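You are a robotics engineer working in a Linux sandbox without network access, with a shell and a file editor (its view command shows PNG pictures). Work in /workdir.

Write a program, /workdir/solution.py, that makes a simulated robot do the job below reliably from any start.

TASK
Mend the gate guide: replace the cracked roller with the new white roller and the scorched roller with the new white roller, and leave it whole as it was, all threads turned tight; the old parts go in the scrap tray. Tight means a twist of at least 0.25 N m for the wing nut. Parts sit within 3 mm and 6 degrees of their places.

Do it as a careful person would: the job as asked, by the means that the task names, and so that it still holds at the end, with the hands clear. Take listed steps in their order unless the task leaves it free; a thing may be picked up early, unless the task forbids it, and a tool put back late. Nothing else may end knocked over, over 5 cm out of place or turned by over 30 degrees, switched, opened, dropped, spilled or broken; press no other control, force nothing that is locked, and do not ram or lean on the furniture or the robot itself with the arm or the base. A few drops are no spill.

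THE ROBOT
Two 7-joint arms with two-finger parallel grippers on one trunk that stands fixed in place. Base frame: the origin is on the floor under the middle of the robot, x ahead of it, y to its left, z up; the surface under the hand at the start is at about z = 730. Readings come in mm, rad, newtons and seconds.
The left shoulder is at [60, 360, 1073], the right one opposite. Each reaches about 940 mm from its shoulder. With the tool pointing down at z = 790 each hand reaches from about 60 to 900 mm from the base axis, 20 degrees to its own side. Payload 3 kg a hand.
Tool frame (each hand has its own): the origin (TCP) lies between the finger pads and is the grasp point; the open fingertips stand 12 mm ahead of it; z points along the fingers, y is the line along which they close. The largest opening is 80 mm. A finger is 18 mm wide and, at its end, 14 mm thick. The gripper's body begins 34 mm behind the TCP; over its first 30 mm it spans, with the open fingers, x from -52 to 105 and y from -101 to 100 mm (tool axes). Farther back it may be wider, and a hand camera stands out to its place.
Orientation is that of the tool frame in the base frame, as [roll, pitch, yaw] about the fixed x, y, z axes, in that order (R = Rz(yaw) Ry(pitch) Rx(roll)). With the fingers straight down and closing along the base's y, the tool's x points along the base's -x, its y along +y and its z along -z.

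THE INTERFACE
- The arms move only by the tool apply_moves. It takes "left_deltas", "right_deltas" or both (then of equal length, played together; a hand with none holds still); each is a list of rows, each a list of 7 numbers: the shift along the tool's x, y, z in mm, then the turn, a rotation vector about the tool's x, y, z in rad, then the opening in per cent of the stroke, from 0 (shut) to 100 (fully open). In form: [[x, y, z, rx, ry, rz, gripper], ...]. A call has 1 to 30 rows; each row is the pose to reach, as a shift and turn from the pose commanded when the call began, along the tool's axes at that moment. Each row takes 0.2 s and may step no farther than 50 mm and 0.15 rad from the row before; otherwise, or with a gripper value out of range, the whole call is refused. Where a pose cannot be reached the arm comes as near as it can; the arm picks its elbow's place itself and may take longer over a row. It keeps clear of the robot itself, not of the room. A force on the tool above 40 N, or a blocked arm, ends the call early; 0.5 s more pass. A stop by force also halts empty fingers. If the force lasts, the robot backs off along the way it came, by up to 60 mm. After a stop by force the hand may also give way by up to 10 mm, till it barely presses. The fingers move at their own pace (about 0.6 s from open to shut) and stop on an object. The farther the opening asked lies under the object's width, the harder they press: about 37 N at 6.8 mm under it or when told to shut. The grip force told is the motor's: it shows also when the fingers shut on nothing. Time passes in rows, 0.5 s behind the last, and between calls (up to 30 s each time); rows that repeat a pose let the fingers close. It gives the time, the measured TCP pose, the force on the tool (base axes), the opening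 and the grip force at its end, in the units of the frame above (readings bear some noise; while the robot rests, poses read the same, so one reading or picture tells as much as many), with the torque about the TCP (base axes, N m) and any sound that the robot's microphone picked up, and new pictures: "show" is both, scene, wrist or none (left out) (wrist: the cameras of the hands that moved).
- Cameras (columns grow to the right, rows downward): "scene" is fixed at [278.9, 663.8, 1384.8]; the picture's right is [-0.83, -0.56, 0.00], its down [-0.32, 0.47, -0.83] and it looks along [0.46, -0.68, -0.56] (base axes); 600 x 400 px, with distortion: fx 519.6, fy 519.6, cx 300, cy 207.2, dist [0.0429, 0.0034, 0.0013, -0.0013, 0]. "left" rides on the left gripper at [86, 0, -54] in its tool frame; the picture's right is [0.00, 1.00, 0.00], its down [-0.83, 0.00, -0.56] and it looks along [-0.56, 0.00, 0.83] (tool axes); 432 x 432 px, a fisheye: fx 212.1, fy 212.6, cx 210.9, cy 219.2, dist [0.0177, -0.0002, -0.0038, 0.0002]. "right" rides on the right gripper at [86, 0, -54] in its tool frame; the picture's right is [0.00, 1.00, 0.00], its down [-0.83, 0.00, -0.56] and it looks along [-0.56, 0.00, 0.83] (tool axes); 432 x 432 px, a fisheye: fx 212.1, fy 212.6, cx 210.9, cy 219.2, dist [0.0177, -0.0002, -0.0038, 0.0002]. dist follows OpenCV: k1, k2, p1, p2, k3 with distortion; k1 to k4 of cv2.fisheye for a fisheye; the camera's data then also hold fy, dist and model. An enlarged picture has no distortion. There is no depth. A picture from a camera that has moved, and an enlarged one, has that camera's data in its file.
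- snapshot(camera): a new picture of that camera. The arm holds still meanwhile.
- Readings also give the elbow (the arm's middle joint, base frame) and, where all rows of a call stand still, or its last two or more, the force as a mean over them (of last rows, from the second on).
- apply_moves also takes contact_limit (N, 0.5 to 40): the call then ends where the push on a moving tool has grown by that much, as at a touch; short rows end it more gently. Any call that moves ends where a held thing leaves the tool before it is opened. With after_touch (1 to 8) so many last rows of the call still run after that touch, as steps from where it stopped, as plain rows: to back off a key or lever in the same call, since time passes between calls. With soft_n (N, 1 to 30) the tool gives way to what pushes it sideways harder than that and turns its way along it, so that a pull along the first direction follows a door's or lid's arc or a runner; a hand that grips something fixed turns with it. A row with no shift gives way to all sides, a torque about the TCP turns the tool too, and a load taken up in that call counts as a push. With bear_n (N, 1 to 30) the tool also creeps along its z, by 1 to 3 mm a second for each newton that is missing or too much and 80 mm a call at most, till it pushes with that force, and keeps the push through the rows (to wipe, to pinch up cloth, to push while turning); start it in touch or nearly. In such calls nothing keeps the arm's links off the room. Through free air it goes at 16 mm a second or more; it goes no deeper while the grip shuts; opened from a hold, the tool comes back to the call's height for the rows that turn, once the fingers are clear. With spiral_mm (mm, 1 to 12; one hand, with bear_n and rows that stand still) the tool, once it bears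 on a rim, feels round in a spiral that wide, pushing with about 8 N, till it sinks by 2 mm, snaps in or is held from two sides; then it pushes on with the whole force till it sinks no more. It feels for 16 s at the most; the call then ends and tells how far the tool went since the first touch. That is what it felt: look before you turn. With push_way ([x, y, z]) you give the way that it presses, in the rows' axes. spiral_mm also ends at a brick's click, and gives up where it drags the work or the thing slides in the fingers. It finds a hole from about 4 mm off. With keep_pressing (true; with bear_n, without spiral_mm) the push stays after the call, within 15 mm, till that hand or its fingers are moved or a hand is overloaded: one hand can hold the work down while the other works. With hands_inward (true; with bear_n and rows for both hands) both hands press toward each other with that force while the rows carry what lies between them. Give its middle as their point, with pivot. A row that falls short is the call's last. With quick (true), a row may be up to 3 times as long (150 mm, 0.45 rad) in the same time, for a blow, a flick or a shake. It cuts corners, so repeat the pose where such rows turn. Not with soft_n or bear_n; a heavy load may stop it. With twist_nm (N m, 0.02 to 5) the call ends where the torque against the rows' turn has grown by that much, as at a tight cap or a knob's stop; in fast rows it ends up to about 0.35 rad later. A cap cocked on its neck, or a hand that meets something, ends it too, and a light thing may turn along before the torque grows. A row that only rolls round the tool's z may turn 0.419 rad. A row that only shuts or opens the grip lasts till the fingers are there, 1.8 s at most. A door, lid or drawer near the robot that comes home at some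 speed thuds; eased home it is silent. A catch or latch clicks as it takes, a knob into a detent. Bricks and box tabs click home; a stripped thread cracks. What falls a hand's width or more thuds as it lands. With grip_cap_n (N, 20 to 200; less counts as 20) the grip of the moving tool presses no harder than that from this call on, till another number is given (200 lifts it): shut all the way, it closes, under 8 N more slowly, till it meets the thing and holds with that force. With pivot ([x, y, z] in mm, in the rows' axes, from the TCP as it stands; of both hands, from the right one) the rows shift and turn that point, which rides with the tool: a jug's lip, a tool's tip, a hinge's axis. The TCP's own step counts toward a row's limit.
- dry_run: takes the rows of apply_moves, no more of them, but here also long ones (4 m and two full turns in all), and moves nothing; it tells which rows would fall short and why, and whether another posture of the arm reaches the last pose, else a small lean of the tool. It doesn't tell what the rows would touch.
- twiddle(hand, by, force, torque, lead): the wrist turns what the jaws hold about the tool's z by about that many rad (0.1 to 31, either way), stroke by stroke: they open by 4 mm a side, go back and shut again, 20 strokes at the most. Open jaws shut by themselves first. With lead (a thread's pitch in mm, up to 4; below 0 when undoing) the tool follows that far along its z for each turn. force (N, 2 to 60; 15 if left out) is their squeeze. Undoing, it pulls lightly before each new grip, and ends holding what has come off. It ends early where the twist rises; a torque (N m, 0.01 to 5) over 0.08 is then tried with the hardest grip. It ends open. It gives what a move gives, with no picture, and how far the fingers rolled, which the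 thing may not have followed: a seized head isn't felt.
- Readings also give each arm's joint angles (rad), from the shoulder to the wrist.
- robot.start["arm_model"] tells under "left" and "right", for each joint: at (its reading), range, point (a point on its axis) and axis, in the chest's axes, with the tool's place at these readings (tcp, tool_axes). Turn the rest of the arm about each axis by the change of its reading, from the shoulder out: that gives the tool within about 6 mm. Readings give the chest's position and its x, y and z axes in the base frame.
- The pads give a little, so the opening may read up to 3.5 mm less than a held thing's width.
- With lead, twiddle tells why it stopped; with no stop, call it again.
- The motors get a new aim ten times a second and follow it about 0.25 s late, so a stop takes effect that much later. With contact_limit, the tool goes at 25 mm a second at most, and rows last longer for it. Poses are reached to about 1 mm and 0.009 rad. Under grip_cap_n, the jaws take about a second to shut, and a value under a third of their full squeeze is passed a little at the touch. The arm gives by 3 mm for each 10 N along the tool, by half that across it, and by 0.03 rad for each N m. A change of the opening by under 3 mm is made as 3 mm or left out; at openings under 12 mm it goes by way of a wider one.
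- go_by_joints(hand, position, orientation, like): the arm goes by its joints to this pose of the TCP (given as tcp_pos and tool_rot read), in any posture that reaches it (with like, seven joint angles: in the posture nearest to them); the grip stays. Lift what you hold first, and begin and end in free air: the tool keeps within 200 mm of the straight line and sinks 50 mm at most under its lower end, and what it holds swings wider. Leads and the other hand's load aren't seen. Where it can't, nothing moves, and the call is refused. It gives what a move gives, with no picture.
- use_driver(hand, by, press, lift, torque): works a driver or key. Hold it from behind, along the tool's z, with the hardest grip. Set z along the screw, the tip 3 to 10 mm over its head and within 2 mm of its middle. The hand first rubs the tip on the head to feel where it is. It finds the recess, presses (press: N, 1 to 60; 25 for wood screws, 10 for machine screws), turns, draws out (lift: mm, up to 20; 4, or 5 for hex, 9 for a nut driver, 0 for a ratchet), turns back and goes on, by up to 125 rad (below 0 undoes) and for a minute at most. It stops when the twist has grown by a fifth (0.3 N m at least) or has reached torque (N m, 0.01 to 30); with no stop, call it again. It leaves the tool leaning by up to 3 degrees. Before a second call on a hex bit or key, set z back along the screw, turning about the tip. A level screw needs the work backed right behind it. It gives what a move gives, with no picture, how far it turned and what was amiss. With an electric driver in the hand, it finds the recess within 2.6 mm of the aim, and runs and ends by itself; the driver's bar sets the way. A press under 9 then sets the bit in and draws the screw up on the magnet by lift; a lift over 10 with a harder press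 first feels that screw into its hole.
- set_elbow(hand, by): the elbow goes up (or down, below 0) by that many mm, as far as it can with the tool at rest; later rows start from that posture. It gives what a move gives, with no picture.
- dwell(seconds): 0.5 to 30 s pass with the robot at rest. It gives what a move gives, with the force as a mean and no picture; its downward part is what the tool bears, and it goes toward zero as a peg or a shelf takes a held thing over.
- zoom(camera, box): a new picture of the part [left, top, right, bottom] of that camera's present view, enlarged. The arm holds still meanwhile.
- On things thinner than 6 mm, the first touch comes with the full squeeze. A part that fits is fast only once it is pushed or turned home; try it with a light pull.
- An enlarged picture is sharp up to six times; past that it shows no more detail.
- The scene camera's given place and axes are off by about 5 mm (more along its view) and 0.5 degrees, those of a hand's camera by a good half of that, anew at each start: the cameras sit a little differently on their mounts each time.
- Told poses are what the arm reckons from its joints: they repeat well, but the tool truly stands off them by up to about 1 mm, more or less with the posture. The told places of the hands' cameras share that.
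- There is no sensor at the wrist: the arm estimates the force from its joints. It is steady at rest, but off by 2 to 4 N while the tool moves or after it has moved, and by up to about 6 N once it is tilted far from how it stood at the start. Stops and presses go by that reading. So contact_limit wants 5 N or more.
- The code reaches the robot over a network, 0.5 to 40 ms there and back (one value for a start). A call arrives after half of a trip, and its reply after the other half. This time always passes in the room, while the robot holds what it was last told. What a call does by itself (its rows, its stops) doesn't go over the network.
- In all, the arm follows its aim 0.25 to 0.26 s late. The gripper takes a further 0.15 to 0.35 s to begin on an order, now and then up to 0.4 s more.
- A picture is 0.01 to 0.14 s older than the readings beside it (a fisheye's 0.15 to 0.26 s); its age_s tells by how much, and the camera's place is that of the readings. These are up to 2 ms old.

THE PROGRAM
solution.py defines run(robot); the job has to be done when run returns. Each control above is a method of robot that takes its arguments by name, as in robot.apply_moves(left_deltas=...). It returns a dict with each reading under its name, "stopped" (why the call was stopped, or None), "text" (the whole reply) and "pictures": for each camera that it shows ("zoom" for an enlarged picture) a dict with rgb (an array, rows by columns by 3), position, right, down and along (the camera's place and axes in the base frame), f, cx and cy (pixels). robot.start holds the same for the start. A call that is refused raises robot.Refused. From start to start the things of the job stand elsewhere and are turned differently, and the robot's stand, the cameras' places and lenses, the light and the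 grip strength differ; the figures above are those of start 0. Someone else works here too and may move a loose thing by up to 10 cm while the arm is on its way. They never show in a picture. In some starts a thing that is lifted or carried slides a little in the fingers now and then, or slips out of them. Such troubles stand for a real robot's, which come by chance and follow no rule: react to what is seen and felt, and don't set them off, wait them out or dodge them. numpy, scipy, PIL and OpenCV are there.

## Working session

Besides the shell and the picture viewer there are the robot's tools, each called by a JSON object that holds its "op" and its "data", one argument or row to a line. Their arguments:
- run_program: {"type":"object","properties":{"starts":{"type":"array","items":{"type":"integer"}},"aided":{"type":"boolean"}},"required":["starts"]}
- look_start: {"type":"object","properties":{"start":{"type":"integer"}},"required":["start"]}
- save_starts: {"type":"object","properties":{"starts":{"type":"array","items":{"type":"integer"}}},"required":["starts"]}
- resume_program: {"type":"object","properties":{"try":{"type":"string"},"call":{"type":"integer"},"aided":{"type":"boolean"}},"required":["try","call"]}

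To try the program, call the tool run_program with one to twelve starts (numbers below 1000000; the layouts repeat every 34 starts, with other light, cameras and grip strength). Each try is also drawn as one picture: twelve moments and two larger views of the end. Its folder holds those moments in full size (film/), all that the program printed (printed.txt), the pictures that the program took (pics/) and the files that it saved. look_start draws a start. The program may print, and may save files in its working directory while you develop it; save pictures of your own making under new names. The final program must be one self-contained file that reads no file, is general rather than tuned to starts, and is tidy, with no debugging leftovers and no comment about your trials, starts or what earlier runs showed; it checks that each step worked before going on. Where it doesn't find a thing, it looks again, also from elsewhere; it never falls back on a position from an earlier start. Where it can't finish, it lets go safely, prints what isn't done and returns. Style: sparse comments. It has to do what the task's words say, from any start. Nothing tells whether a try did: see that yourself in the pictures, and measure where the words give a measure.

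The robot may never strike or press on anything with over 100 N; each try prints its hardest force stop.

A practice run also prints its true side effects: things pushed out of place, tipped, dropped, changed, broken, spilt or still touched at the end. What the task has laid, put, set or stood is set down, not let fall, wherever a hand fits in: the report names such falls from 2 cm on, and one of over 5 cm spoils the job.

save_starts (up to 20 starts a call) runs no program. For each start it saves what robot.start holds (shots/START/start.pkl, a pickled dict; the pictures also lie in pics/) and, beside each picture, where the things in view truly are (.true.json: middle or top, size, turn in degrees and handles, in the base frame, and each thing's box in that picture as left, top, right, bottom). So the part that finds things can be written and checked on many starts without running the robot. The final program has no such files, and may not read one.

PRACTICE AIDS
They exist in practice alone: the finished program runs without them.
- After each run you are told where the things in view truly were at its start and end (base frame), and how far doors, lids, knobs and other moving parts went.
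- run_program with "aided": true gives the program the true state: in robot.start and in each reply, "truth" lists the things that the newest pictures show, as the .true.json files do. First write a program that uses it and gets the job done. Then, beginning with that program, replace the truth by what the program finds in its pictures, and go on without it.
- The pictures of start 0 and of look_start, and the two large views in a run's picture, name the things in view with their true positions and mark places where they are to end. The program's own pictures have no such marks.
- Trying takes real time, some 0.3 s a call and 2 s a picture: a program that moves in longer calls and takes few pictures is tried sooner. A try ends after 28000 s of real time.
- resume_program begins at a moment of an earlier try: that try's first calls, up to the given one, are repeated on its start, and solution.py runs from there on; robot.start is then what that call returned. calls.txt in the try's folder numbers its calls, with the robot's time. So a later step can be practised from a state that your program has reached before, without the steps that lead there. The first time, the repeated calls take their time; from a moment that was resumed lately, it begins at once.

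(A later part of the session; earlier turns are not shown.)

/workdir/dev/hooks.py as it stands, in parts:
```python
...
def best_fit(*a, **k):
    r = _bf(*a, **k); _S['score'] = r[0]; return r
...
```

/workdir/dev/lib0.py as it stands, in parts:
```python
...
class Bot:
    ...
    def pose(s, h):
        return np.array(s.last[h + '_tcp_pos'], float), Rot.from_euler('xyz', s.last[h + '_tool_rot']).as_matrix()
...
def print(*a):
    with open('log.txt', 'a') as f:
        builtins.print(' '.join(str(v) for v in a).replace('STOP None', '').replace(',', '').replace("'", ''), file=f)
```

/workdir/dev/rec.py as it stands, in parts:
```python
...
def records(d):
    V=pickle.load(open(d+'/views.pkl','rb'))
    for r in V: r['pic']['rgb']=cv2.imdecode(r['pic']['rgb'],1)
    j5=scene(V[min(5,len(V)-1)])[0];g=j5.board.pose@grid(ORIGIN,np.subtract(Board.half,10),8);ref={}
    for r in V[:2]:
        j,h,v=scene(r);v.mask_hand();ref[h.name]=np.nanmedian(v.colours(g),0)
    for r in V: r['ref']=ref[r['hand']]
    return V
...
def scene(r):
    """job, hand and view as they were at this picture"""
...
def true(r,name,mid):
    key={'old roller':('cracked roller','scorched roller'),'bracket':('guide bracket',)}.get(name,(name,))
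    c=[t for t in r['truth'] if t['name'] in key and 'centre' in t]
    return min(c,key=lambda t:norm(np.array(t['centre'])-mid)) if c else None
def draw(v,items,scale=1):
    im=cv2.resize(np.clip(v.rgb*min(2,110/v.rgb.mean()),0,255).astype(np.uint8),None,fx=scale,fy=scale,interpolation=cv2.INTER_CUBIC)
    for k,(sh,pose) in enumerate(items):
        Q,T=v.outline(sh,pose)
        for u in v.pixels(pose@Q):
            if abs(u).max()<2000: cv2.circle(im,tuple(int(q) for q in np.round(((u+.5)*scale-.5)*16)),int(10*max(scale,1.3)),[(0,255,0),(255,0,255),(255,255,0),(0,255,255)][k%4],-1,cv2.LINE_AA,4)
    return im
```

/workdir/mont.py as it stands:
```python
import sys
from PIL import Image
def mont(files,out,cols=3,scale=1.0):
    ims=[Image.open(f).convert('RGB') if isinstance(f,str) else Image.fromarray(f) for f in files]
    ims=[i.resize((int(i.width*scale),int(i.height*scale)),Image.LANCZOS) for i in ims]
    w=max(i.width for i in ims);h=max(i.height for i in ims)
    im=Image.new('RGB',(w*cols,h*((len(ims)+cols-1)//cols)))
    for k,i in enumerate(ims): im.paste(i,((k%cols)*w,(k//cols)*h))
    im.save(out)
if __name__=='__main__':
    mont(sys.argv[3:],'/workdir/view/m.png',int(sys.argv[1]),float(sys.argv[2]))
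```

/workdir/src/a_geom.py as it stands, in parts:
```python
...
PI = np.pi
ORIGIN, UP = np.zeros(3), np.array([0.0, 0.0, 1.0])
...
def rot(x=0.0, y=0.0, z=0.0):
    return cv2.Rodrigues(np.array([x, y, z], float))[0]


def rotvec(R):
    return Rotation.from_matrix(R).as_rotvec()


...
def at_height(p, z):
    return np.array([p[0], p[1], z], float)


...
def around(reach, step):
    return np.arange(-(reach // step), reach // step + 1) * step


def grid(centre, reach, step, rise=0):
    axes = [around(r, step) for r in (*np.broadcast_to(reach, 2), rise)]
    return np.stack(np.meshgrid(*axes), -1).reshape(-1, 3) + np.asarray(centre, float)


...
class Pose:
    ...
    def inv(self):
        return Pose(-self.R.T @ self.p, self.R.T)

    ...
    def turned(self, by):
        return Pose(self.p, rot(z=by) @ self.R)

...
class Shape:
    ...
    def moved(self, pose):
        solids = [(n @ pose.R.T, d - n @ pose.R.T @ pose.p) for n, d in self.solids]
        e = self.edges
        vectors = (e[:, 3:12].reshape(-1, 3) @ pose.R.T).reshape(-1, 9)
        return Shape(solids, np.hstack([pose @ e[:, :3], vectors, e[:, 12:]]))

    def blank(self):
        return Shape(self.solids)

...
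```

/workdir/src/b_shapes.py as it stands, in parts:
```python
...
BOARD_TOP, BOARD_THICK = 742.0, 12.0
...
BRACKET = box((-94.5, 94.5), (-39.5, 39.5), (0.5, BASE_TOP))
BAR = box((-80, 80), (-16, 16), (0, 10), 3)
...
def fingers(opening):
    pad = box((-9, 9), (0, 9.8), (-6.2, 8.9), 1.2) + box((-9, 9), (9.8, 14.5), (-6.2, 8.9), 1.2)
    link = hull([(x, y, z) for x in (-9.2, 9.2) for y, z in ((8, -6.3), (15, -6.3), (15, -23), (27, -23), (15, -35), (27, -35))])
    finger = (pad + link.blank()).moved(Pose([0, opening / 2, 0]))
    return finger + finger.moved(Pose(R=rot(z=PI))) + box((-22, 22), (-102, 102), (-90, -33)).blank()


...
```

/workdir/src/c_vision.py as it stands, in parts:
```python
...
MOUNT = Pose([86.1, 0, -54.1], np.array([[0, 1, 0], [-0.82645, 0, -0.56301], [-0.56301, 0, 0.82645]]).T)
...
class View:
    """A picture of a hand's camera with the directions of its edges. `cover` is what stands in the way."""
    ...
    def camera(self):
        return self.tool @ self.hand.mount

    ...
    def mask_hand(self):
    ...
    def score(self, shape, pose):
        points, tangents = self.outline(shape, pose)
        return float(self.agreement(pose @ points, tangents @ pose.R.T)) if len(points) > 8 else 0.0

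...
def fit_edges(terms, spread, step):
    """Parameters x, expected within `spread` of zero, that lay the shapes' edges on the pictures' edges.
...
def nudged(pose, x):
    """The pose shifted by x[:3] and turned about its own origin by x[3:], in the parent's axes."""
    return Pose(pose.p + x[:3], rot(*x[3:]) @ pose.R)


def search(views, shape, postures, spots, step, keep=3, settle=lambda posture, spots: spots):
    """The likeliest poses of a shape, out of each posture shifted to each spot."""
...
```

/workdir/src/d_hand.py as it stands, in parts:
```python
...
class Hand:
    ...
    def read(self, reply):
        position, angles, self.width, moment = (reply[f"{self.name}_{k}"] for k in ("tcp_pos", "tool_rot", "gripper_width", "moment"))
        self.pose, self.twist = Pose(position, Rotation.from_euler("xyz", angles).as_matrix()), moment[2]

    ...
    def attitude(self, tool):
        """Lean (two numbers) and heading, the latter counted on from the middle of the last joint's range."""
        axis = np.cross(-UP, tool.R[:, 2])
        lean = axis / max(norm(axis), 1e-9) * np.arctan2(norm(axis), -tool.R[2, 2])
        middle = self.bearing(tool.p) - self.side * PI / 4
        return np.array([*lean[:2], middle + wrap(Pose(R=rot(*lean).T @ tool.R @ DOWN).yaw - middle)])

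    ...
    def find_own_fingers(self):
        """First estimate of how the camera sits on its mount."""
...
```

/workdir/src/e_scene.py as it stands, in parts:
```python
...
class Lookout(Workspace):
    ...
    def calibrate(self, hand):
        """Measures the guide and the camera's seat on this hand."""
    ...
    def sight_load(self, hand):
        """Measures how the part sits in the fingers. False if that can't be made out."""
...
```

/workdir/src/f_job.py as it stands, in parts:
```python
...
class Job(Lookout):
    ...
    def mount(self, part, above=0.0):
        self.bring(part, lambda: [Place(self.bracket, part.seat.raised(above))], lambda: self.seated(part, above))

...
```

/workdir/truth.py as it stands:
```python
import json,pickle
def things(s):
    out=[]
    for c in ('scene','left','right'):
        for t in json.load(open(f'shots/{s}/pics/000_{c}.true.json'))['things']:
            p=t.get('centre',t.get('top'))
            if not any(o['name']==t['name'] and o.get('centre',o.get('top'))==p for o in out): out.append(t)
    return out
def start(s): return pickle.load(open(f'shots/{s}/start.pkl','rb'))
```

```bash
cd /workdir && cat > dev/t6.py <<'E'
exec(open('/workdir/dev/rec.py').read())
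V=records('runs/022_start32');ks=(2,3,4,5)
j,h,_=scene(V[ks[0]]);h.mount=MOUNT
vs=[View(h,V[k]['pic'],V[k]['width']) for k in ks]
h.look=lambda *a:vs[3]
h.find_own_fingers();print(h.mount.p-MOUNT.p, vs[3].score(fingers(h.width),vs[3].tool))
im=draw(vs[3],[(fingers(h.width),vs[3].tool)],2.4)
cv2.imwrite('view/m.png',im[...,::-1])
E
python3 dev/t6.py; grep -h calib runs/0{19,20,21,22,25}_*/log.txt | cut -c1-200 | awk '{print}' | head -80
```

```text
[-1.6  1.9 -4.1] 0.5880286383066078
  12   31.8   calib v5 left True 0.78 [1.1 1.1 1.4] [-0.15, -0.3, 0.05] -52.0 bracket [ 681.5 -275.7  794.2] yaw -67.1 tilt 0.0 | ERR [-0.5  0.3  0.2] true yaw -67.0 tilt 0
  20   48.6   calib v9 right True 0.82 [ 0.1  1.6 -0.3] [-0.06, -0.44, -0.03] -52.0 bracket [ 680.6 -276.3  794.1] yaw -67.0 tilt 0.0 | ERR [-1.4 -0.3  0.1] true yaw -67.0 tilt 0
  12   32.1   calib v5 right True 0.79 [0.6 0.9 0.4] [-0.04, -0.07, -0.09] -52.0 bracket [834.3 172.  793.2] yaw -93.1 tilt 0.0 | ERR [-0.7  0.  -0.8] true yaw -93.0 tilt 0
  20   50.0   calib v9 left True 0.80 [ 5.1 -0.1  0.1] [-0.12, -0.31, -0.08] -52.0 bracket [835.  172.5 795. ] yaw -93.1 tilt 0.0 | ERR [-0.   0.5  1. ] true yaw -93.0 tilt 0
  12   30.5   calib v5 left True 0.83 [-0.8 -0.7  3.7] [0.07, -0.18, -0.14] -52.0 bracket [651.9 -53.4 794.6] yaw -108.2 tilt 0.0 | ERR [-0.1  0.6  0.6] true yaw -108.0 tilt 0
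  20   47.2   calib v9 right True 0.76 [ 0.5 -0.3 -3.7] [-0.24, -0.54, 0.06] -52.0 bracket [650.8 -53.6 793.7] yaw -108.0 tilt 0.0 | ERR [-1.2  0.4 -0.3] true yaw -108.0 tilt 0
  12   30.4   calib v5 right True 0.82 [-2.1  4.7  7.4] [-0.18, -0.25, 0.05] -52.0 bracket [675.3   8.3 794.2] yaw -114.3 tilt 0.0 | ERR [ 1.3 -0.7  0.2] true yaw -114.0 tilt 0
  20   47.2   calib v9 left True 0.85 [-0.2 -1.2  0.4] [-0.21, -0.25, 0.1] -52.0 bracket [673.8   9.5 794.5] yaw -114.1 tilt 0.0 | ERR [-0.2  0.5  0.5] true yaw -114.0 tilt 0
  12   30.2   calib v5 left True 0.83 [ 1.5  2.  -2.1] [-0.01, -0.25, 0.01] -52.0 bracket [ 756.6 -168.8  794. ] yaw -78.2 tilt 0.0 | ERR [-0.4  0.2 -0. ] true yaw -78.0 tilt 0
  20   47.5   calib v9 right True 0.80 [-1.1  2.6 -1.1] [-0.24, -0.34, 0.03] -52.0 bracket [ 755.5 -170.1  795. ] yaw -78.5 tilt 0.0 | ERR [-1.5 -1.1  1. ] true yaw -78.0 tilt 0
  12   30.6   calib v5 right True 0.81 [-0.1  1.9 -1.5] [-0.14, -0.28, -0.07] -52.0 bracket [674.8 -14.2 794.1] yaw -35.3 tilt 0.0 | ERR [-1.2 -1.2  0.1] true yaw -35.0 tilt 0
  20   47.3   calib v9 left True 0.84 [-0.7  0.3 -3.1] [-0.32, -0.3, 0.08] -52.0 bracket [675.7 -12.9 795.2] yaw -35.0 tilt 0.0 | ERR [-0.3  0.1  1.2] true yaw -35.0 tilt 0
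  12   30.2   calib v5 right True 0.83 [ 0.1 -0.8  0.3] [0.05, -0.41, 0.06] -52.0 bracket [674.5 -10.7 794. ] yaw -58.0 tilt 0.0 | ERR [0.5 0.3 0. ] true yaw -58.0 tilt 0
  20   47.6   calib v9 left True 0.83 [ 0.  -2.2  0.7] [0.02, -0.36, -0.03] -52.0 bracket [673.7 -11.  794.3] yaw -58.0 tilt 0.0 | ERR [-0.3  0.   0.3] true yaw -58.0 tilt 0
  12   30.2   calib v5 right True 0.81 [ 1.6 -1.8 -2.5] [0.1, -0.25, -0.08] -52.0 bracket [789.   86.6 794.1] yaw -79.9 tilt 0.0 | ERR [ 0.  -1.4  0.1] true yaw -80.0 tilt 0
  20   47.2   calib v9 left True 0.76 [-0.6  0.8 -0.5] [0.01, -0.45, 0.03] -52.0 bracket [789.   88.2 794.7] yaw -79.9 tilt 0.0 | ERR [-0.   0.2  0.7] true yaw -80.0 tilt 0
  12   31.1   calib v5 left True 0.80 [ 0.7 -2.   1.1] [-0.07, -0.21, 0.06] -52.0 bracket [ 751.4 -251.6  794.6] yaw -78.8 tilt 0.0 | ERR [0.4 0.4 0.6] true yaw -79.0 tilt 0
  20   48.1   calib v9 right True 0.80 [ 1.3 -0.4 -0. ] [0.01, -0.34, -0.08] -52.0 bracket [ 750.9 -253.1  794.5] yaw -79.2 tilt 0.0 | ERR [-0.1 -1.1  0.5] true yaw -79.0 tilt 0
  12   30.4   calib v5 left True 0.78 [-2.4  2.5 -2.7] [-0.28, -0.13, -0.06] -52.0 bracket [669.4 -79.7 791.5] yaw -57.9 tilt 0.0 | ERR [-0.6  1.3 -2.5] true yaw -58.0 tilt 0
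  20   46.8   calib v9 right True 0.85 [ 3.  -3.7 -2.5] [-0.13, -0.19, 0.01] -52.0 bracket [668.7 -81.4 794. ] yaw -57.7 tilt 0.0 | ERR [-1.3 -0.4 -0. ] true yaw -58.0 tilt 0
  12   30.8   calib v5 right True 0.77 [-1.9  1.7 -2.6] [-0.02, -0.51, 0.04] -52.0 bracket [730.8  85.5 793.7] yaw -112.8 tilt 0.0 | ERR [-0.2 -1.5 -0.3] true yaw -113.0 tilt 0
  20   48.4   calib v9 left True 0.80 [ 3.3 -2.1 -1.8] [0.04, -0.43, 0.03] -52.0 bracket [730.8  87.8 796.1] yaw -112.6 tilt 0.0 | ERR [-0.2  0.8  2.1] true yaw -113.0 tilt 0
  12   29.9   calib v5 left True 0.83 [ 1.   0.1 -1.5] [-0.17, -0.18, 0.03] -52.0 bracket [701.5 -38.5 794.6] yaw -119.4 tilt 0.0 | ERR [-0.5  0.5  0.6] true yaw -120.0 tilt 0
  20   46.9   calib v9 right True 0.83 [-2.4  2.6  0.5] [-0.14, -0.4, -0.07] -52.0 bracket [702.7 -39.2 794. ] yaw -119.8 tilt 0.0 | ERR [ 0.7 -0.2  0. ] true yaw -120.0 tilt 0
  12   29.1   calib v5 right True 0.86 [1.6 2.4 4.7] [-0.06, -0.18, -0.02] -52.0 bracket [670.5  23.1 794.3] yaw -42.8 tilt 0.0 | ERR [-0.5 -0.9  0.3] true yaw -43.0 tilt 0
  20   47.5   calib v9 left True 0.85 [ 1.2 -0.4  2.9] [0.01, -0.35, 0.1] -52.0 bracket [671.2  23.6 794.8] yaw -42.9 tilt 0.0 | ERR [ 0.2 -0.4  0.8] true yaw -43.0 tilt 0
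  12   28.1   calib v5 right True 0.77 [ 0.8  1.3 -0.2] [-0.15, -0.49, 0.03] -52.0 bracket [743.3 -28.3 794.5] yaw -79.4 tilt 0.0 | ERR [0.3 0.7 0.5] true yaw -79.0 tilt 0
  20   46.9   calib v9 left True 0.80 [ 0.  -0.4 -4.2] [-0.12, -0.41, 0.04] -52.0 bracket [742.6 -28.3 795. ] yaw -79.3 tilt 0.0 | ERR [-0.4  0.7  1. ] true yaw -79.0 tilt 0
  12   28.6   calib v5 right True 0.77 [-0.1 -1.3 -0.7] [-0.04, -0.57, 0.14] -52.0 bracket [679.1  20.7 794.4] yaw -83.6 tilt 0.0 | ERR [-0.9 -0.3  0.4] true yaw -84.0 tilt 0
  20   47.2   calib v9 left True 0.80 [-2.6  0.6  2.1] [0.07, -0.26, -0.02] -52.0 bracket [679.7  21.  795. ] yaw -83.8 tilt 0.0 | ERR [-0.3  0.   1. ] true yaw -84.0 tilt 0
  12   28.6   calib v5 right True 0.79 [-0.9 -0.8  1.3] [0.48, -0.48, -0.04] -52.0 bracket [751.6   1.8 793.5] yaw -120.2 tilt 0.0 | ERR [-1.4  0.8 -0.5] true yaw -120.0 tilt 0
  20   47.6   calib v9 left True 0.81 [ 0.2 -0.7 -1.6] [0.14, -0.28, -0.05] -52.0 bracket [752.7   1.2 794.8] yaw -120.4 tilt 0.0 | ERR [-0.3  0.2  0.8] true yaw -120.0 tilt 0
  12   29.1   calib v5 right True 0.83 [-1.7  1.6 -0.5] [-0.19, -0.41, 0.18] -52.0 bracket [676.4  98.  794.3] yaw -123.1 tilt 0.0 | ERR [-0.6  1.   0.3] true yaw -123.0 tilt 0
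  20   47.7   calib v9 left True 0.83 [ 1.8  0.7 -1. ] [0.03, -0.24, 0.1] -52.0 bracket [677.   98.  794.6] yaw -122.8 tilt 0.0 | ERR [0.  1.  0.6] true yaw -123.0 tilt 0
  12   28.2   calib v5 right True 0.87 [-0.9  0.   4.3] [0.06, -0.09, -0.38] -52.0 bracket [686.3 -31.6 794.5] yaw -70.1 tilt 0.0 | ERR [-0.7 -0.6  0.5] true yaw -70.0 tilt 0
  20   46.5   calib v9 left True 0.84 [ 6.5 -1.2 -7.5] [-0.09, -0.34, 0.16] -52.0 bracket [687.2 -31.  792.8] yaw -69.9 tilt 0.0 | ERR [ 0.2  0.  -1.2] true yaw -70.0 tilt 0
  12   27.8   calib v5 right True 0.82 [ 1.4 -0.6 -2.5] [-0.23, -0.28, -0.0] -52.0 bracket [683.1 -20.  794.4] yaw -99.4 tilt 0.0 | ERR [-0.9 -0.   0.4] true yaw -99.0 tilt 0
  20   45.8   calib v9 left True 0.80 [ 2.  -1.6  1. ] [-0.29, -0.34, 0.01] -52.0 bracket [682.7 -19.3 794. ] yaw -99.8 tilt 0.0 | ERR [-1.3  0.7  0. ] true yaw -99.0 tilt 0
  12   29.0   calib v5 left True 0.73 [2.5 1.2 1.3] [0.28, -0.5, 0.08] -52.0 bracket [ 721.8 -186.2  794.5] yaw -59.6 tilt 0.0 | ERR [-0.2 -0.2  0.5] true yaw -60.0 tilt 0
  20   47.4   calib v9 right True 0.78 [-1.1 -1.9  1.6] [-0.11, -0.57, -0.09] -52.0 bracket [ 722.2 -186.4  793.2] yaw -59.4 tilt 0.0 | ERR [ 0.2 -0.4 -0.8] true yaw -60.0 tilt 0
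  12   27.5   calib v5 left True 0.80 [ 2.2 -0.1 -0.4] [-0.19, -0.48, 0.06] -52.0 bracket [699.2 -66.2 794.5] yaw -129.1 tilt 0.0 | ERR [0.2 0.8 0.5] true yaw -129.0 tilt 0
  20   45.1   calib v9 right True 0.81 [ 1.3 -2.4 -0.4] [-0.03, -0.57, 0.07] -52.0 bracket [698.  -66.4 794. ] yaw -129.0 tilt 0.0 | ERR [-1.   0.6  0. ] true yaw -129.0 tilt 0
  12   27.4   calib v5 left True 0.87 [2.1 0.  3.2] [-0.02, 0.13, 0.07] -52.0 bracket [627.3 -92.5 794.8] yaw -50.5 tilt 0.0 | ERR [ 0.3 -0.5  0.8] true yaw -50.0 tilt 0
  20   45.5   calib v9 right True 0.82 [ 6.7 -2.6 -4.8] [-0.15, -0.39, -0.16] -52.0 bracket [627.6 -93.  794.9] yaw -50.5 tilt 0.0 | ERR [ 0.6 -1.   0.9] true yaw -50.0 tilt 0
  12   26.2   calib v5 left True 0.80 [-2.1  2.2  3.5] [0.02, -0.41, -0.02] -52.0 bracket [ 728.1 -157.3  795.4] yaw -80.1 tilt 0.0 | ERR [0.1 0.7 1.4] true yaw -80.0 tilt 0
  20   43.9   calib v9 right True 0.82 [ 0.2 -2.1 -2.7] [-0.06, -0.34, 0.13] -52.0 bracket [ 726.6 -158.   794. ] yaw -80.2 tilt 0.0 | ERR [-1.4 -0.   0. ] true yaw -80.0 tilt 0
  12   27.3   calib v5 right True 0.77 [-0.  -1.3 -0.7] [-0.04, -0.58, 0.15] -52.0 bracket [679.1  20.7 794.4] yaw -83.6 tilt 0.0 | ERR [-0.9 -0.3  0.4] true yaw -84.0 tilt 0
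  20   45.1   calib v9 left True 0.81 [-2.4  0.7  2.1] [0.1, -0.27, -0.02] -52.0 bracket [679.7  21.3 795.1] yaw -83.8 tilt 0.0 | ERR [-0.3  0.3  1.1] true yaw -84.0 tilt 0
  12   25.7   calib v5 right True 0.81 [ 1.3 -0.6 -2.6] [-0.22, -0.24, -0.02] -52.0 bracket [683.1 -20.1 794.5] yaw -99.4 tilt 0.0 | ERR [-0.9 -0.1  0.5] true yaw -99.0 tilt 0
  20   42.9   calib v9 left True 0.80 [ 2.3 -1.6  1.1] [-0.28, -0.48, -0.01] -52.0 bracket [682.9 -19.4 794.3] yaw -99.8 tilt 0.0 | ERR [-1.1  0.6  0.3] true yaw -99.0 tilt 0
  12   26.8   calib v5 right True 0.79 [ 0.8 -2.6 -1. ] [-0.09, -0.39, -0.11] -52.0 bracket [625.1  81.8 795.3] yaw -52.3 tilt 0.0 | ERR [-0.9 -1.2  1.3] true yaw -52.0 tilt 0
  20   44.6   calib v9 left True 0.83 [ 1.2  0.3 -2.7] [0.44, 0.09, 0.01] -52.0 bracket [626.6  82.8 795. ] yaw -52.3 tilt 0.0 | ERR [ 0.6 -0.2  1. ] true yaw -52.0 tilt 0
  12   27.5   calib v5 right True 0.65 [-3.2  1.4 -2.1] [-0.0, -0.46, 0.24] -52.0 bracket [681.9  -4.1 791. ] yaw -138.7 tilt 0.0 | ERR [-1.1 -1.1 -3. ] true yaw -138.0 tilt 0
  20   45.3   calib v9 left True 0.84 [ 1.4  1.7 -1.4] [0.18, -0.42, 0.18] -52.0 bracket [683.1  -2.9 794.8] yaw -138.2 tilt 0.0 | ERR [0.1 0.1 0.8] true yaw -138.0 tilt 0
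  12   27.5   calib v5 left True 0.79 [-3.2  1.1  3.4] [0.17, -0.62, -0.03] -52.0 bracket [ 676.9 -144.8  794.6] yaw -72.2 tilt 0.0 | ERR [-0.1  0.2  0.6] true yaw -72.0 tilt 0
  20   45.5   calib v9 right True 0.80 [ 1.9 -2.   1.1] [-0.37, -0.28, 0.03] -52.0 bracket [ 675.5 -145.9  794.5] yaw -72.3 tilt 0.0 | ERR [-1.5 -0.9  0.5] true yaw -72.0 tilt 0
  12   26.5   calib v5 left True 0.86 [-2.  -2.2  1.3] [-0.31, -0.05, -0.0] -52.0 bracket [ 674.  -117.9  794.8] yaw -119.7 tilt 0.0 | ERR [1.  0.1 0.8] true yaw -120.0 tilt 0
  20   44.1   calib v9 right True 0.82 [0.5 1.7 4.4] [-0.13, -0.21, 0.1] -52.0 bracket [ 672.5 -117.4  794. ] yaw -119.9 tilt 0.0 | ERR [-0.5  0.6  0. ] true yaw -120.0 tilt 0
  12   26.4   calib v5 left True 0.77 [-0.1 -0.4  7.4] [0.08, -0.28, -0.16] -52.0 bracket [788.7 -67.8 794.7] yaw -86.9 tilt 0.0 | ERR [0.7 0.2 0.7] true yaw -87.0 tilt 0
  20   44.4   calib v9 right True 0.78 [ 1.8 -1.3 -4.5] [0.1, -0.73, -0.1] -52.0 bracket [788.5 -68.1 794.1] yaw -86.9 tilt 0.0 | ERR [ 0.5 -0.1  0.1] true yaw -87.0 tilt 0
  12   29.9   calib v5 right True 0.80 [ 1.2 -0.5 -2.5] [-0.18, -0.29, -0.01] -52.0 bracket [683.1 -19.9 794.5] yaw -99.4 tilt 0.0 | ERR [-0.9  0.1  0.5] true yaw -99.0 tilt 0
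  20   47.6   calib v9 left True 0.81 [ 2.3 -1.7  1.1] [-0.29, -0.45, -0.02] -52.0 bracket [682.8 -19.3 794.2] yaw -99.8 tilt 0.0 | ERR [-1.2  0.7  0.2] true yaw -99.0 tilt 0
  12   31.6   calib v5 right True 0.80 [ 0.6 -2.3 -0.9] [-0.03, -0.36, -0.07] -52.0 bracket [625.1  81.9 795.1] yaw -52.3 tilt 0.0 | ERR [-0.9 -1.1  1.1] true yaw -52.0 tilt 0
  20   49.8   calib v9 left True 0.83 [ 1.1  0.3 -2.7] [0.37, 0.13, 0.01] -52.0 bracket [626.6  83.4 795.1] yaw -52.4 tilt 0.0 | ERR [0.6 0.4 1.1] true yaw -52.0 tilt 0grep: runs/021_*/log.txt: No such file or directory
```

View /workdir/view/m.png

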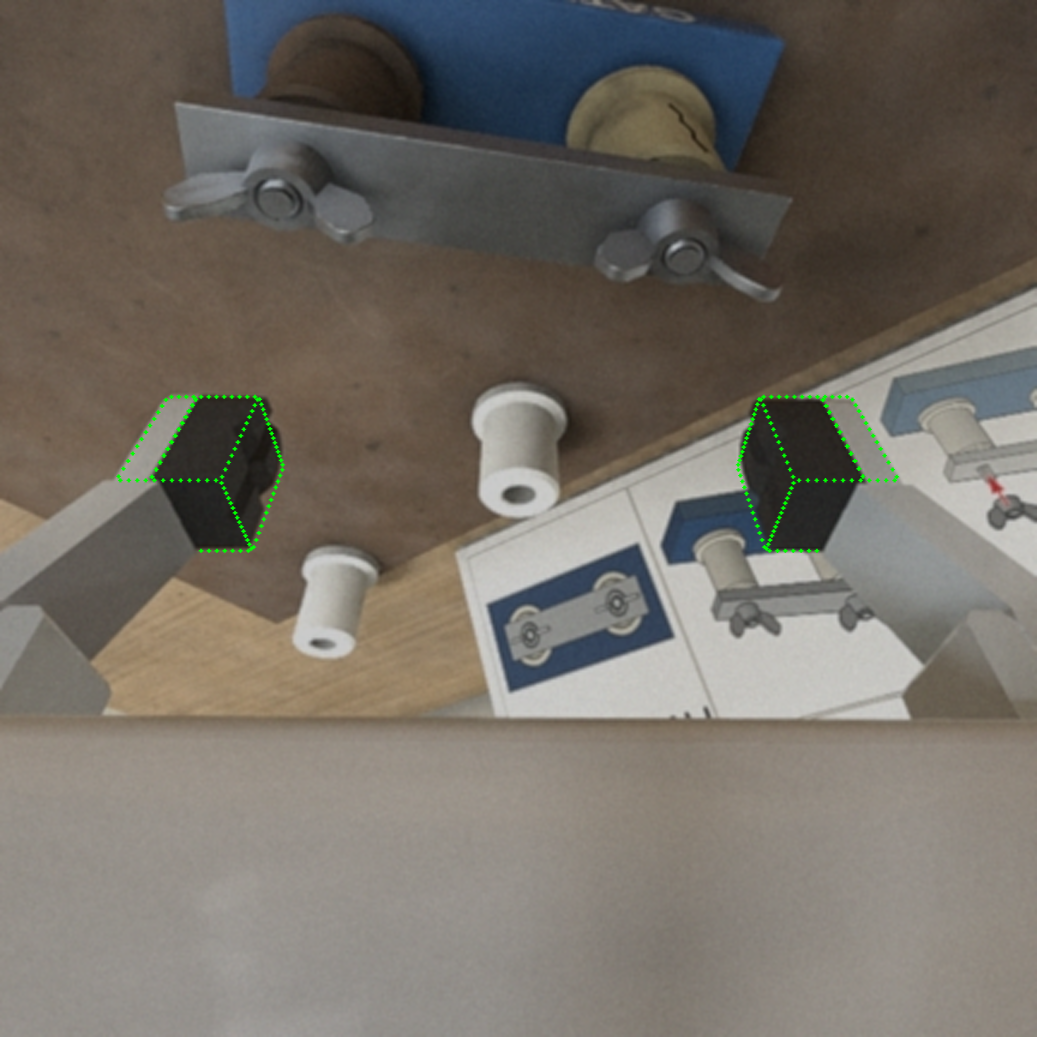

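```bash
cd /workdir && cat dev/t_cal.py; grep -h -o '"name": "guide bracket".\{0,120\}' shots/*/pics/000_scene.true.json 2>/dev/null | head -3; python3 - <<'E'
import glob,json
zs=[]
for f in glob.glob('/workdir/shots/*/pics/*scene*.true.json')+glob.glob('/workdir/shots/*/*scene*.true.json'):
    d=json.load(open(f))
    L=d if isinstance(d,list) else d.get('things',d.get('truth'))
    for t in L:
        if t['name']=='guide bracket': zs.append(t['centre'][2])
print(len(zs),set(zs))
E
```

```text
exec(open('/workdir/dev/rec.py').read())
import re
res=[];ims=[]
for d in sorted(glob.glob(sys.argv[1])):
    V=records(d);Z={};hand=None
    for l in open(d+'/log.txt'):
        w=l.split()
        if len(w)>5 and w[2] in('sight','brack'): hand=w[4]
        if len(w)>5 and w[2]=='load' and 'ERR' in l: Z.setdefault(hand,[]).append(np.array(re.search(r'ERR \[([^\]]*)\]',l).group(1).split(),float))
    for ks in ((2,3,4,5),(6,7,8,9)):
        j,h,_=scene(V[ks[0]]);h.mount=MOUNT
        vs=[View(h,V[k]['pic'],V[k]['width']) for k in ks]
        for v in vs[:3]: v.mask_hand()
        j.views_round=lambda *a:vs[:3];h.look=lambda *a:vs[3]
        ok=j.calibrate(h);t=true(V[ks[0]],'bracket',j.bracket.middle)
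        if h.name not in Z: continue
        e=j.bracket.middle-t['centre']-np.mean(Z[h.name],0);res.append(e)
        if abs(e[2])>.8 or not ok:
            print(d,h.name,ok,e,h.mount.p-MOUNT.p,np.degrees(rotvec(h.mount.R@MOUNT.R.T)).round(2).tolist())
            guide = sum((part.shape.blank().moved(part.seat) for part in j.nuts + j.old), BRACKET + BAR.moved(j.bar.seat))
            for v in vs: v.cover=Shape()
            if abs(e[2])>1.5: cv2.imwrite('view/m.png',np.hstack([draw(v,[(guide,j.bracket.pose)],1.5) for v in vs[:3]])[...,::-1])
print(np.mean(res,0).round(2).tolist(),np.std(res,0).round(2).tolist())
"name": "guide bracket", "centre": [724.0, 63.0, 794.0], "size": [190.0, 80.0, 104.0], "yaw": -108.0, "tilt": 0, "foot_top_z": [742.0, 846.0], 
"name": "guide bracket", "centre": [731.0, -208.0, 794.0], "size": [190.0, 80.0, 104.0], "yaw": -97.0, "tilt": 0, "foot_top_z": [742.0, 846.0],
"name": "guide bracket", "centre": [682.0, -276.0, 794.0], "size": [190.0, 80.0, 104.0], "yaw": -67.0, "tilt": 0, "foot_top_z": [742.0, 846.0],
34 {794.0}
```

```bash
cd /workdir && cat > dev/t_cal2.py <<'E'
exec(open('/workdir/dev/rec.py').read())
def make(zs, fw, z0=0.4):
    def fit_mount(views, own, shape, pose):
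        hand = own.hand
        for step in (2, 1.2):
            seat = hand.mount
            if zs<1: pose=Pose(at_height(pose.p,BOARD_TOP+z0),pose.R)
            terms = [(v, shape, lambda x, v=v: (v.tool @ nudged(seat, x[:6])).inv() @ nudged(pose, x[6:])) for v in views]
            terms+=[(own, fingers(own.opening), lambda x: nudged(seat, x[:6]).inv())]*fw
            x = fit_edges(terms, [1, 1, 1, 0.004, 0.004, 0.004, 2, 2, zs, 0, 0, 0.02], step)
            hand.mount, pose = nudged(seat, x[:6]), nudged(pose, x[6:])
        return np.mean([view.score(shape, pose) for view in views]), hand.mount, pose
    return fit_mount
var={'now':make(1,1),'fw4':make(1,4),'z.1':make(.1,1),'z.1fw4':make(.1,4),'z0':make(0.001,2)}
res={k:[] for k in var}
for d in sorted(sum((glob.glob(a) for a in sys.argv[1:]),[])):
    V=records(d)
    for ks in ((2,3,4,5),(6,7,8,9)):
        out=[]
        for name,fit_mount in var.items():
            j,h,_=scene(V[ks[0]]);h.mount=MOUNT
            vs=[View(h,V[k]['pic'],V[k]['width']) for k in ks]
            for v in vs[:3]: v.mask_hand()
            j.views_round=lambda *a:vs[:3];h.look=lambda *a:vs[3]
            ok=j.calibrate(h);E=[]
            for r in [r for r in V if r['who'][-1]=='sight_load' or 'sight_load' in r['who']]:
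                if r['hand']!=h.name or len(E)>5: continue
                j2,h2,v=scene(r);h2.mount=h.mount
                if isinstance(h2.load,Bar) or not j2.sight_load(h2): continue
                mid=v.tool@h2.load_pose@(h2.load.height/2*UP);t=true(r,h2.load.name,mid)
                if t and t.get('tilt',0)<5: E.append((mid-t['centre'])@v.tool.R*[-1,1,-1])
            if len(E)>1:
                e=np.median(E,0);res[name].append([*e,h.floor-742,h.floor-742-e[2]]);out.append(f'{name} {np.array(res[name][-1])}')
        if out: print(d[5:],h.name,*out,flush=True)
for k,r in res.items(): print(k,np.mean(r,0).round(2).tolist(),np.std(r,0).round(2).tolist(),np.abs(r).max(0))
E
(timeout 550 python3 dev/t_cal2.py 'runs/019_*' > /tmp/a.txt 2>&1 &) ; timeout 550 python3 dev/t_cal2.py 'runs/022_*' 'runs/020_start2[0-4]'; sleep 20; cat /tmp/a.txt
```

```text
020_start22 right now [ 1.7  0.  -0.2  0.5  0.6] fw4 [ 0.2 -0.   0.4  0.7  0.3] z.1 [ 1.7  0.  -0.2  0.4  0.6] z.1fw4 [ 1.7 -0.  -0.3  0.4  0.7] z0 [ 1.7  0.  -0.2  0.4  0.6]
020_start22 left now [ 0.2 -0.1  0.8  1.   0.1] fw4 [-0.   0.2  1.2  1.1 -0.1] z.1 [ 0.2 -0.1  0.5  0.4 -0.1] z.1fw4 [-0.1  0.2  1.1  0.5 -0.6] z0 [ 0.1 -0.1  0.6  0.4 -0.2]
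022_start15 right now [-0.1 -0.7  0.9  0.9  0. ] fw4 [-0.1 -0.8  0.9  1.3  0.4] z.1 [-0.1 -0.7  0.1  0.4  0.3] z.1fw4 [-0.1 -0.8  0.9  0.4 -0.5] z0 [-0.1 -0.8  0.8  0.4 -0.4]
022_start2 left now [0.3 0.1 1.3 1.4 0. ] fw4 [ 0.   0.4  1.5  1.4 -0. ] z.1 [ 0.3  0.   1.1  0.5 -0.6] z.1fw4 [ 0.   0.4  1.4  0.5 -1. ] z0 [ 0.2  0.3  1.2  0.4 -0.8]
022_start2 right now [-1.7  0.4  0.6  0.  -0.6] fw4 [-2.1  0.3  0.7  0.2 -0.5] z.1 [-2.1  0.4  0.7  0.4 -0.3] z.1fw4 [-2.1  0.3  0.7  0.4 -0.3] z0 [-2.1  0.3  0.7  0.4 -0.3]
022_start27 left now [-1.2 -0.9  1.   0.3 -0.6] fw4 [-1.3 -0.7  1.1  0.5 -0.6] z.1 [-1.2 -0.9  1.   0.4 -0.6] z.1fw4 [-1.3 -0.7  1.1  0.4 -0.7] z0 [-1.3 -0.8  1.   0.4 -0.6]
022_start30 left now [0.  0.7 0.8 1.  0.2] fw4 [0.  0.8 0.7 0.9 0.2] z.1 [ 0.   0.7  0.6  0.4 -0.2] z.1fw4 [ 0.   0.8  0.7  0.5 -0.2] z0 [ 0.   0.8  0.7  0.4 -0.3]
022_start32 right now [-1.6 -0.4 -2.5 -3.  -0.5] fw4 [-3.2  0.2 -1.4 -2.6 -1.2] z.1 [-3.6  0.3 -1.1  0.4  1.5] z.1fw4 [-3.6  0.2 -1.2  0.4  1.6] z0 [-3.6  0.2 -1.2  0.4  1.6]
022_start32 left now [-0.2  0.2  0.9  0.8 -0.1] fw4 [-0.3  0.3  0.9  0.9 -0.1] z.1 [-0.2  0.2  0.7  0.4 -0.3] z.1fw4 [-0.3  0.2  0.9  0.4 -0.4] z0 [-0.2  0.2  0.8  0.4 -0.4]
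022_start4 right now [-1.6 -1.   0.3  0.5  0.1] fw4 [-1.7 -1.   0.7  0.8  0.1] z.1 [-1.6 -1.   0.4  0.4  0.1] z.1fw4 [-1.7 -1.   0.6  0.4 -0.2] z0 [-1.7 -1.   0.6  0.4 -0.2]
019_start10 right now [-2.1 -0.3  0.7  0.3 -0.4] fw4 [-2.1 -0.3  0.7  0.3 -0.5] z.1 [-2.1 -0.3  0.7  0.4 -0.4] z.1fw4 [-2.1 -0.3  0.7  0.4 -0.3] z0 [-2.1 -0.3  0.7  0.4 -0.3]
019_start12 left now [0.2 0.  0.8 1.  0.2] fw4 [-0.1  0.2  1.   1.2  0.2] z.1 [ 0.1  0.1  0.6  0.4 -0.1] z.1fw4 [-0.1  0.1  1.   0.5 -0.5] z0 [-0.   0.2  0.9  0.4 -0.5]
019_start14 left now [ 0.1  0.6  1.   0.6 -0.4] fw4 [-0.3  0.6  1.3  0.8 -0.5] z.1 [ 0.2  0.6  1.   0.4 -0.6] z.1fw4 [-0.3  0.6  1.3  0.4 -0.8] z0 [-0.2  0.6  1.2  0.4 -0.8]
019_start14 right now [-1.1  0.6  0.9 -0.  -0.9] fw4 [-1.1  0.6  0.9 -0.  -0.9] z.1 [-1.   0.7  0.8  0.4 -0.4] z.1fw4 [-1.1  0.6  0.9  0.3 -0.6] z0 [-1.1  0.6  1.   0.4 -0.6]
019_start16 right now [ 1.1 -0.7  0.1  0.2  0.1] fw4 [ 1.1 -0.8  0.1  0.2  0.1] z.1 [ 1.1 -0.7  0.1  0.4  0.3] z.1fw4 [ 1.1 -0.8  0.1  0.4  0.3] z0 [ 1.1 -0.8  0.1  0.4  0.3]
019_start16 left now [0.1 0.4 0.5 0.5 0.1] fw4 [0.1 0.3 0.5 0.5 0.1] z.1 [ 0.1  0.4  0.4  0.4 -0. ] z.1fw4 [ 0.1  0.3  0.4  0.4 -0. ] z0 [ 0.1  0.4  0.4  0.4 -0. ]
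019_start17 left now [-0.3 -0.2  0.5  0.1 -0.4] fw4 [-0.4 -0.   0.7  0.1 -0.6] z.1 [-0.3 -0.2  0.5  0.4 -0.1] z.1fw4 [-0.4 -0.   0.7  0.4 -0.4] z0 [-0.4 -0.1  0.8  0.4 -0.4]
019_start17 right now [-1.3 -0.6  0.7  0.9  0.3] fw4 [-1.5 -0.6  0.7  1.4  0.7] z.1 [-1.6 -0.6  0.6  0.4 -0.2] z.1fw4 [-1.5 -0.6  0.6  0.5 -0.2] z0 [-1.6 -0.6  0.7  0.4 -0.3]
019_start18 right now [-2.  -0.5  0.8  0.4 -0.3] fw4 [-2.  -0.5  0.8  0.5 -0.3] z.1 [-2.  -0.5  0.8  0.4 -0.4] z.1fw4 [-2.  -0.5  0.8  0.4 -0.4] z0 [-2.  -0.5  0.8  0.4 -0.4]
019_start18 left now [ 0.  -0.   1.   1.4  0.3] fw4 [-0.   0.   1.1  1.4  0.3] z.1 [ 0.  -0.1  0.5  0.5 -0.1] z.1fw4 [-0.1  0.1  1.   0.5 -0.5] z0 [-0.   0.   0.8  0.4 -0.4]
019_start19 right now [ 0.8 -0.4  0.2  0.  -0.1] fw4 [ 0.6 -0.4  0.2  0.2 -0. ] z.1 [ 0.7 -0.5  0.3  0.4  0.1] z.1fw4 [ 0.6 -0.5  0.3  0.4  0.1] z0 [ 0.6 -0.5  0.3  0.4  0.1]
019_start19 left now [ 0.  -0.2  0.9  0.4 -0.5] fw4 [-0.  -0.1  1.   0.4 -0.5] z.1 [-0.  -0.2  0.9  0.4 -0.5] z.1fw4 [-0.  -0.1  1.   0.4 -0.6] z0 [-0.  -0.2  1.   0.4 -0.6]
019_start21 left now [-0.  -0.1  0.7  0.9  0.2] fw4 [-0.1  0.1  0.8  1.2  0.4] z.1 [-0.1 -0.1  0.6  0.4 -0.1] z.1fw4 [-0.1  0.1  0.7  0.5 -0.3] z0 [-0.  -0.1  0.6  0.4 -0.2]
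019_start31 left now [ 0.5  0.   1.   0.7 -0.3] fw4 [ 0.1  0.2  1.1  0.9 -0.2] z.1 [ 0.5  0.   0.9  0.4 -0.5] z.1fw4 [ 0.1  0.2  1.1  0.4 -0.6] z0 [ 0.1  0.2  1.   0.4 -0.6]
019_start31 right now [-0.8 -0.8  0.4  0.3 -0.1] fw4 [-0.9 -1.   0.4  0.7  0.3] z.1 [-0.9 -0.9  0.4  0.4  0. ] z.1fw4 [-0.9 -1.   0.4  0.4  0. ] z0 [-0.9 -0.9  0.5  0.4 -0.1]
019_start6 left now [-0.7  0.4  0.1 -0.7 -0.7] fw4 [-1.2  0.6  0.4 -0.7 -1.1] z.1 [-0.4  0.2  0.4  0.4  0. ] z.1fw4 [-1.1  0.6  0.4  0.3 -0.1] z0 [-0.8  0.3  0.3  0.4  0.1]
019_start6 right now [-1.5  0.4  0.5  0.  -0.5] fw4 [-1.5  0.4  0.5  0.1 -0.5] z.1 [-1.5  0.3  0.6  0.4 -0.2] z.1fw4 [-1.5  0.4  0.6  0.4 -0.2] z0 [-1.5  0.4  0.6  0.4 -0.2]
019_start8 left now [-0.2  0.4  1.6  1.9  0.3] fw4 [-0.5  0.5  1.6  2.2  0.6] z.1 [-0.1  0.1  0.8  0.4 -0.4] z.1fw4 [-0.5  0.4  1.6  0.5 -1.1] z0 [-0.2  0.2  1.2  0.4 -0.8]
```

```bash
cd /workdir && cat > dev/t6.py <<'E'
exec(open('/workdir/dev/rec.py').read())
for d,ks in (('runs/022_start32',(2,3,4,5)),('runs/022_start32',(6,7,8,9)),('runs/019_start18',(2,3,4,5))):
    V=records(d)
    j,h,_=scene(V[ks[0]]);h.mount=MOUNT
    vs=[View(h,V[k]['pic'],V[k]['width']) for k in ks]
    h.look=lambda *a:vs[3]
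    h.find_own_fingers();print(d,h.name,h.mount.p-MOUNT.p, h.width)
    t=true(V[ks[0]],'bracket',j.bracket.middle)
    guide = sum((part.shape.blank().moved(part.seat) for part in j.nuts + j.old), BRACKET + BAR.moved(j.bar.seat))
    T=Pose(np.array(t['centre'])-52*UP,rot(z=np.radians(t['yaw'])))
    if T.R[:,0]@j.bracket.pose.R[:,0]<0: T=T.turned(PI)
    for v in vs[:3]:
        v.mask_hand()
        poses=search([v],guide,[T.turned(a) for a in around(.02,.01)],grid(ORIGIN,5,1,6),1)
        s,p=best_fit([v],guide,poses,[2,2,2,0,0,.02],1.2)
        s2,p2=best_fit([v],guide,[p],[2,2,2,.02,.02,.02],1.2)
        print('  ',v.tool.p,np.degrees(h.attitude(v.tool)),round(v.lens['f']),v.lens.get('age_s'),round(s,2),p.p-T.p,'cam',(p.p-T.p)@v.camera.R,np.degrees(p.yaw-T.yaw).round(2),'|',round(s2,2),p2.p-T.p,np.degrees(rotvec(p2.R@T.R.T)))
E
python3 dev/t6.py; grep -E "right" runs/022_start32/log.txt | grep -E "brack|sight" | cut -c1-170 | head -20
```

```text
runs/022_start32 right [-1.6  1.9 -4.1] 79.9
   [684.8  -0.1 915.2] [-0.   0.1 99. ] 323 0.186 0.87 [-1.5 -4.3 -1.3] cam [ 2.2 -4.  -1.1] -0.6 | 0.86 [-1.4 -4.6 -1.5] [-0.5  0.1 -0.3]
   [683.4   1.6 915.6] [-0.   0.1 30.1] 330 0.186 0.91 [-3.9 -1.7 -1.5] cam [ 0.5 -4.4 -1.1] -0.45 | 0.91 [-4.6 -1.9 -1. ] [-0.1  0.5 -0.5]
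   [683.5   3.7 915.6] [  0.2  -0.  -38.7] 325 0.187 0.84 [-3.   1.5 -1.3] cam [-0.7 -3.4 -0.8] -0.49 | 0.85 [-3.1  1.6 -1.4] [ 0.2  0.1 -0.5]
runs/022_start32 left [ 1.2  1.2 -2.1] 79.9
   [672.6   1.  917. ] [  0.2  -0.1 -99. ] 327 0.204 0.87 [0.8 1.2 0.9] cam [ 0.6 -0.6 -1.5] 0.03 | 0.87 [0.3 2.1 1. ] [0.6 0.2 0.1]
   [673.1   1.8 917.4] [  0.1  -0.1 -30.3] 333 0.194 0.83 [-0.4  1.   1. ] cam [ 0.7 -0.2 -1.3] -0.07 | 0.84 [-0.5  1.1  0.8] [ 0.1  0.1 -0.1]
   [672.7   1.1 917. ] [-0.   0.2 38.4] 327 0.194 0.9 [-0.7 -0.3  1. ] cam [ 0.2 -0.  -1.2] 0.01 | 0.9 [-1.4 -0.4  1.4] [-0.   0.5 -0. ]
runs/019_start18 right [-0.2  2.2 -2. ] 80.0
   [668.1 -14.5 916.3] [-0.2 -0.2 98.3] 323 0.221 0.86 [-0.7 -2.   0.2] cam [ 1.  -1.4 -1.2] -0.28 | 0.86 [-0.7 -1.9  0.3] [ 0.1 -0.  -0.3]
   [668.2 -14.3 916.3] [ 0.   0.1 29.7] 329 0.213 0.82 [-1.9 -2.   0.4] cam [-0.8 -2.  -1.8] -0.18 | 0.83 [-2.  -2.2  0.3] [-0.1  0.1 -0.2]
   [668.3 -14.6 916.5] [ -0.    0.1 -39. ] 323 0.228 0.86 [-2.7 -0.2  0.9] cam [-1.9 -1.1 -1.8] -0.25 | 0.86 [-3.  -0.4  1.1] [-0.1  0.5 -0.3]
  12   27.5   calib v5 right True 0.65 [-3.2  1.4 -2.1] [-0.0, -0.46, 0.24] -52.0 bracket [681.9  -4.1 791. ] yaw -138.7 tilt 0.0 | ERR [-1.1 -1.1 -3. ] true yaw -138.0 t
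  94  206.9   brack v22 right True 0.91 bracket [682.3  -4.3 791.1] yaw -138.6 tilt 0.0 | ERR [-0.7 -1.3 -2.9] true yaw -138.0 tilt 0
  98  209.4   sight v24 right True 0.60 wing nut [643.6 -38.3 841.6] yaw -138.4 tilt 0.5 | ERR [-1.4 -0.3 -2.4] true yaw -138.0 tilt 0
 138  317.4   brack v25 right True 0.88 bracket [682.   -4.  791.1] yaw -138.6 tilt 0.0 | ERR [-1.  -1.  -2.9] true yaw -138.0 tilt 0
 142  319.9   sight v27 right True 0.64 wing nut [643.5 -38.2 850.1] yaw 28.3 tilt 0.7 | ERR [-0.5 -1.2 -2.9] true yaw 29.0 tilt 0
 157  346.2   sight v30 right True 0.66 wing nut [ 720.6 -137.8  751.2] yaw -11.5 tilt 0.0 | ERR [-1.4 -0.8 -2.8] true yaw -11.0 tilt 0
 159  349.9   brack v31 right True 0.86 bracket [681.5  -4.4 791.1] yaw -138.6 tilt 0.1 | ERR [-1.5 -1.4 -2.9] true yaw -138.0 tilt 0
 163  352.4   sight v33 right True 0.83 bridge bar [682.   -4.1 824.3] yaw -138.7 tilt 0.7 | ERR [-1.  -1.1 -2.7] true yaw -138.0 tilt 0
 176  373.8   sight v35 right False 0.32 bridge bar [ 634.6 -136.2  744. ] yaw -166.1 tilt 0.0 | ERR [-77.4 -58.2  -3. ] true yaw -152.0 tilt 0
 213  451.9   sight v48 right True 0.73 white roller [ 836.3 -116.6  766.2] yaw 0.9 tilt 0.1 | ERR [-0.7 -0.6 -1.8] true yaw -84.0 tilt 0
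 213  451.9   pick - right white roller 39.5 [ 836.4 -116.6  789.7] [  5.5 -19.2  15.9] stretch 671 cost 4.2 to bracket 0
 220  466.8   brack v49 right True 0.85 bracket [681.7  -3.4 791. ] yaw -138.7 tilt 0.0 | ERR [-1.3 -0.4 -3. ] true yaw -138.0 tilt 0
 226  477.7   brack v51 right True 0.84 bracket [681.3  -3.1 791. ] yaw -138.5 tilt 0.1 | ERR [-1.7 -0.1 -3. ] true yaw -138.0 tilt 0
 230  480.3   sight v53 right True 0.74 white roller [720.3  31.1 791.6] yaw 0.9 tilt 0.7 | ERR [-0.7 -0.9 -2.4] true yaw -84.0 tilt 0
 259  536.0   sight v62 right True 0.79 white roller [ 883.7 -315.5  765.7] yaw 0.9 tilt 0.1 | ERR [-1.3 -0.5 -2.3] true yaw 106.0 tilt 0
 259  536.0   pick - right white roller 39.5 [ 883.7 -315.5  789.2] [  0.5 -25.8   0.8] stretch 669 cost 4.4 to bracket 0
 266  552.0   brack v63 right True 0.92 bracket [682.1  -2.9 791. ] yaw -138.3 tilt 0.2 | ERR [-0.9  0.1 -3. ] true yaw -138.0 tilt 0
 273  561.3   brack v65 right True 0.90 bracket [681.8  -2.7 791. ] yaw -138.3 tilt 0.2 | ERR [-1.2  0.3 -3. ] true yaw -138.0 tilt 0
 279  572.1   brack v67 right True 0.84 bracket [681.6  -3.6 791. ] yaw -138.4 tilt 0.1 | ERR [-1.4 -0.6 -3. ] true yaw -138.0 tilt 0
 283  574.7   sight v69 right True 0.73 white roller [642.6 -38.  792.4] yaw 27.1 tilt 0.5 | ERR [-1.4 -0.  -1.6] true yaw 134.0 tilt 0
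```

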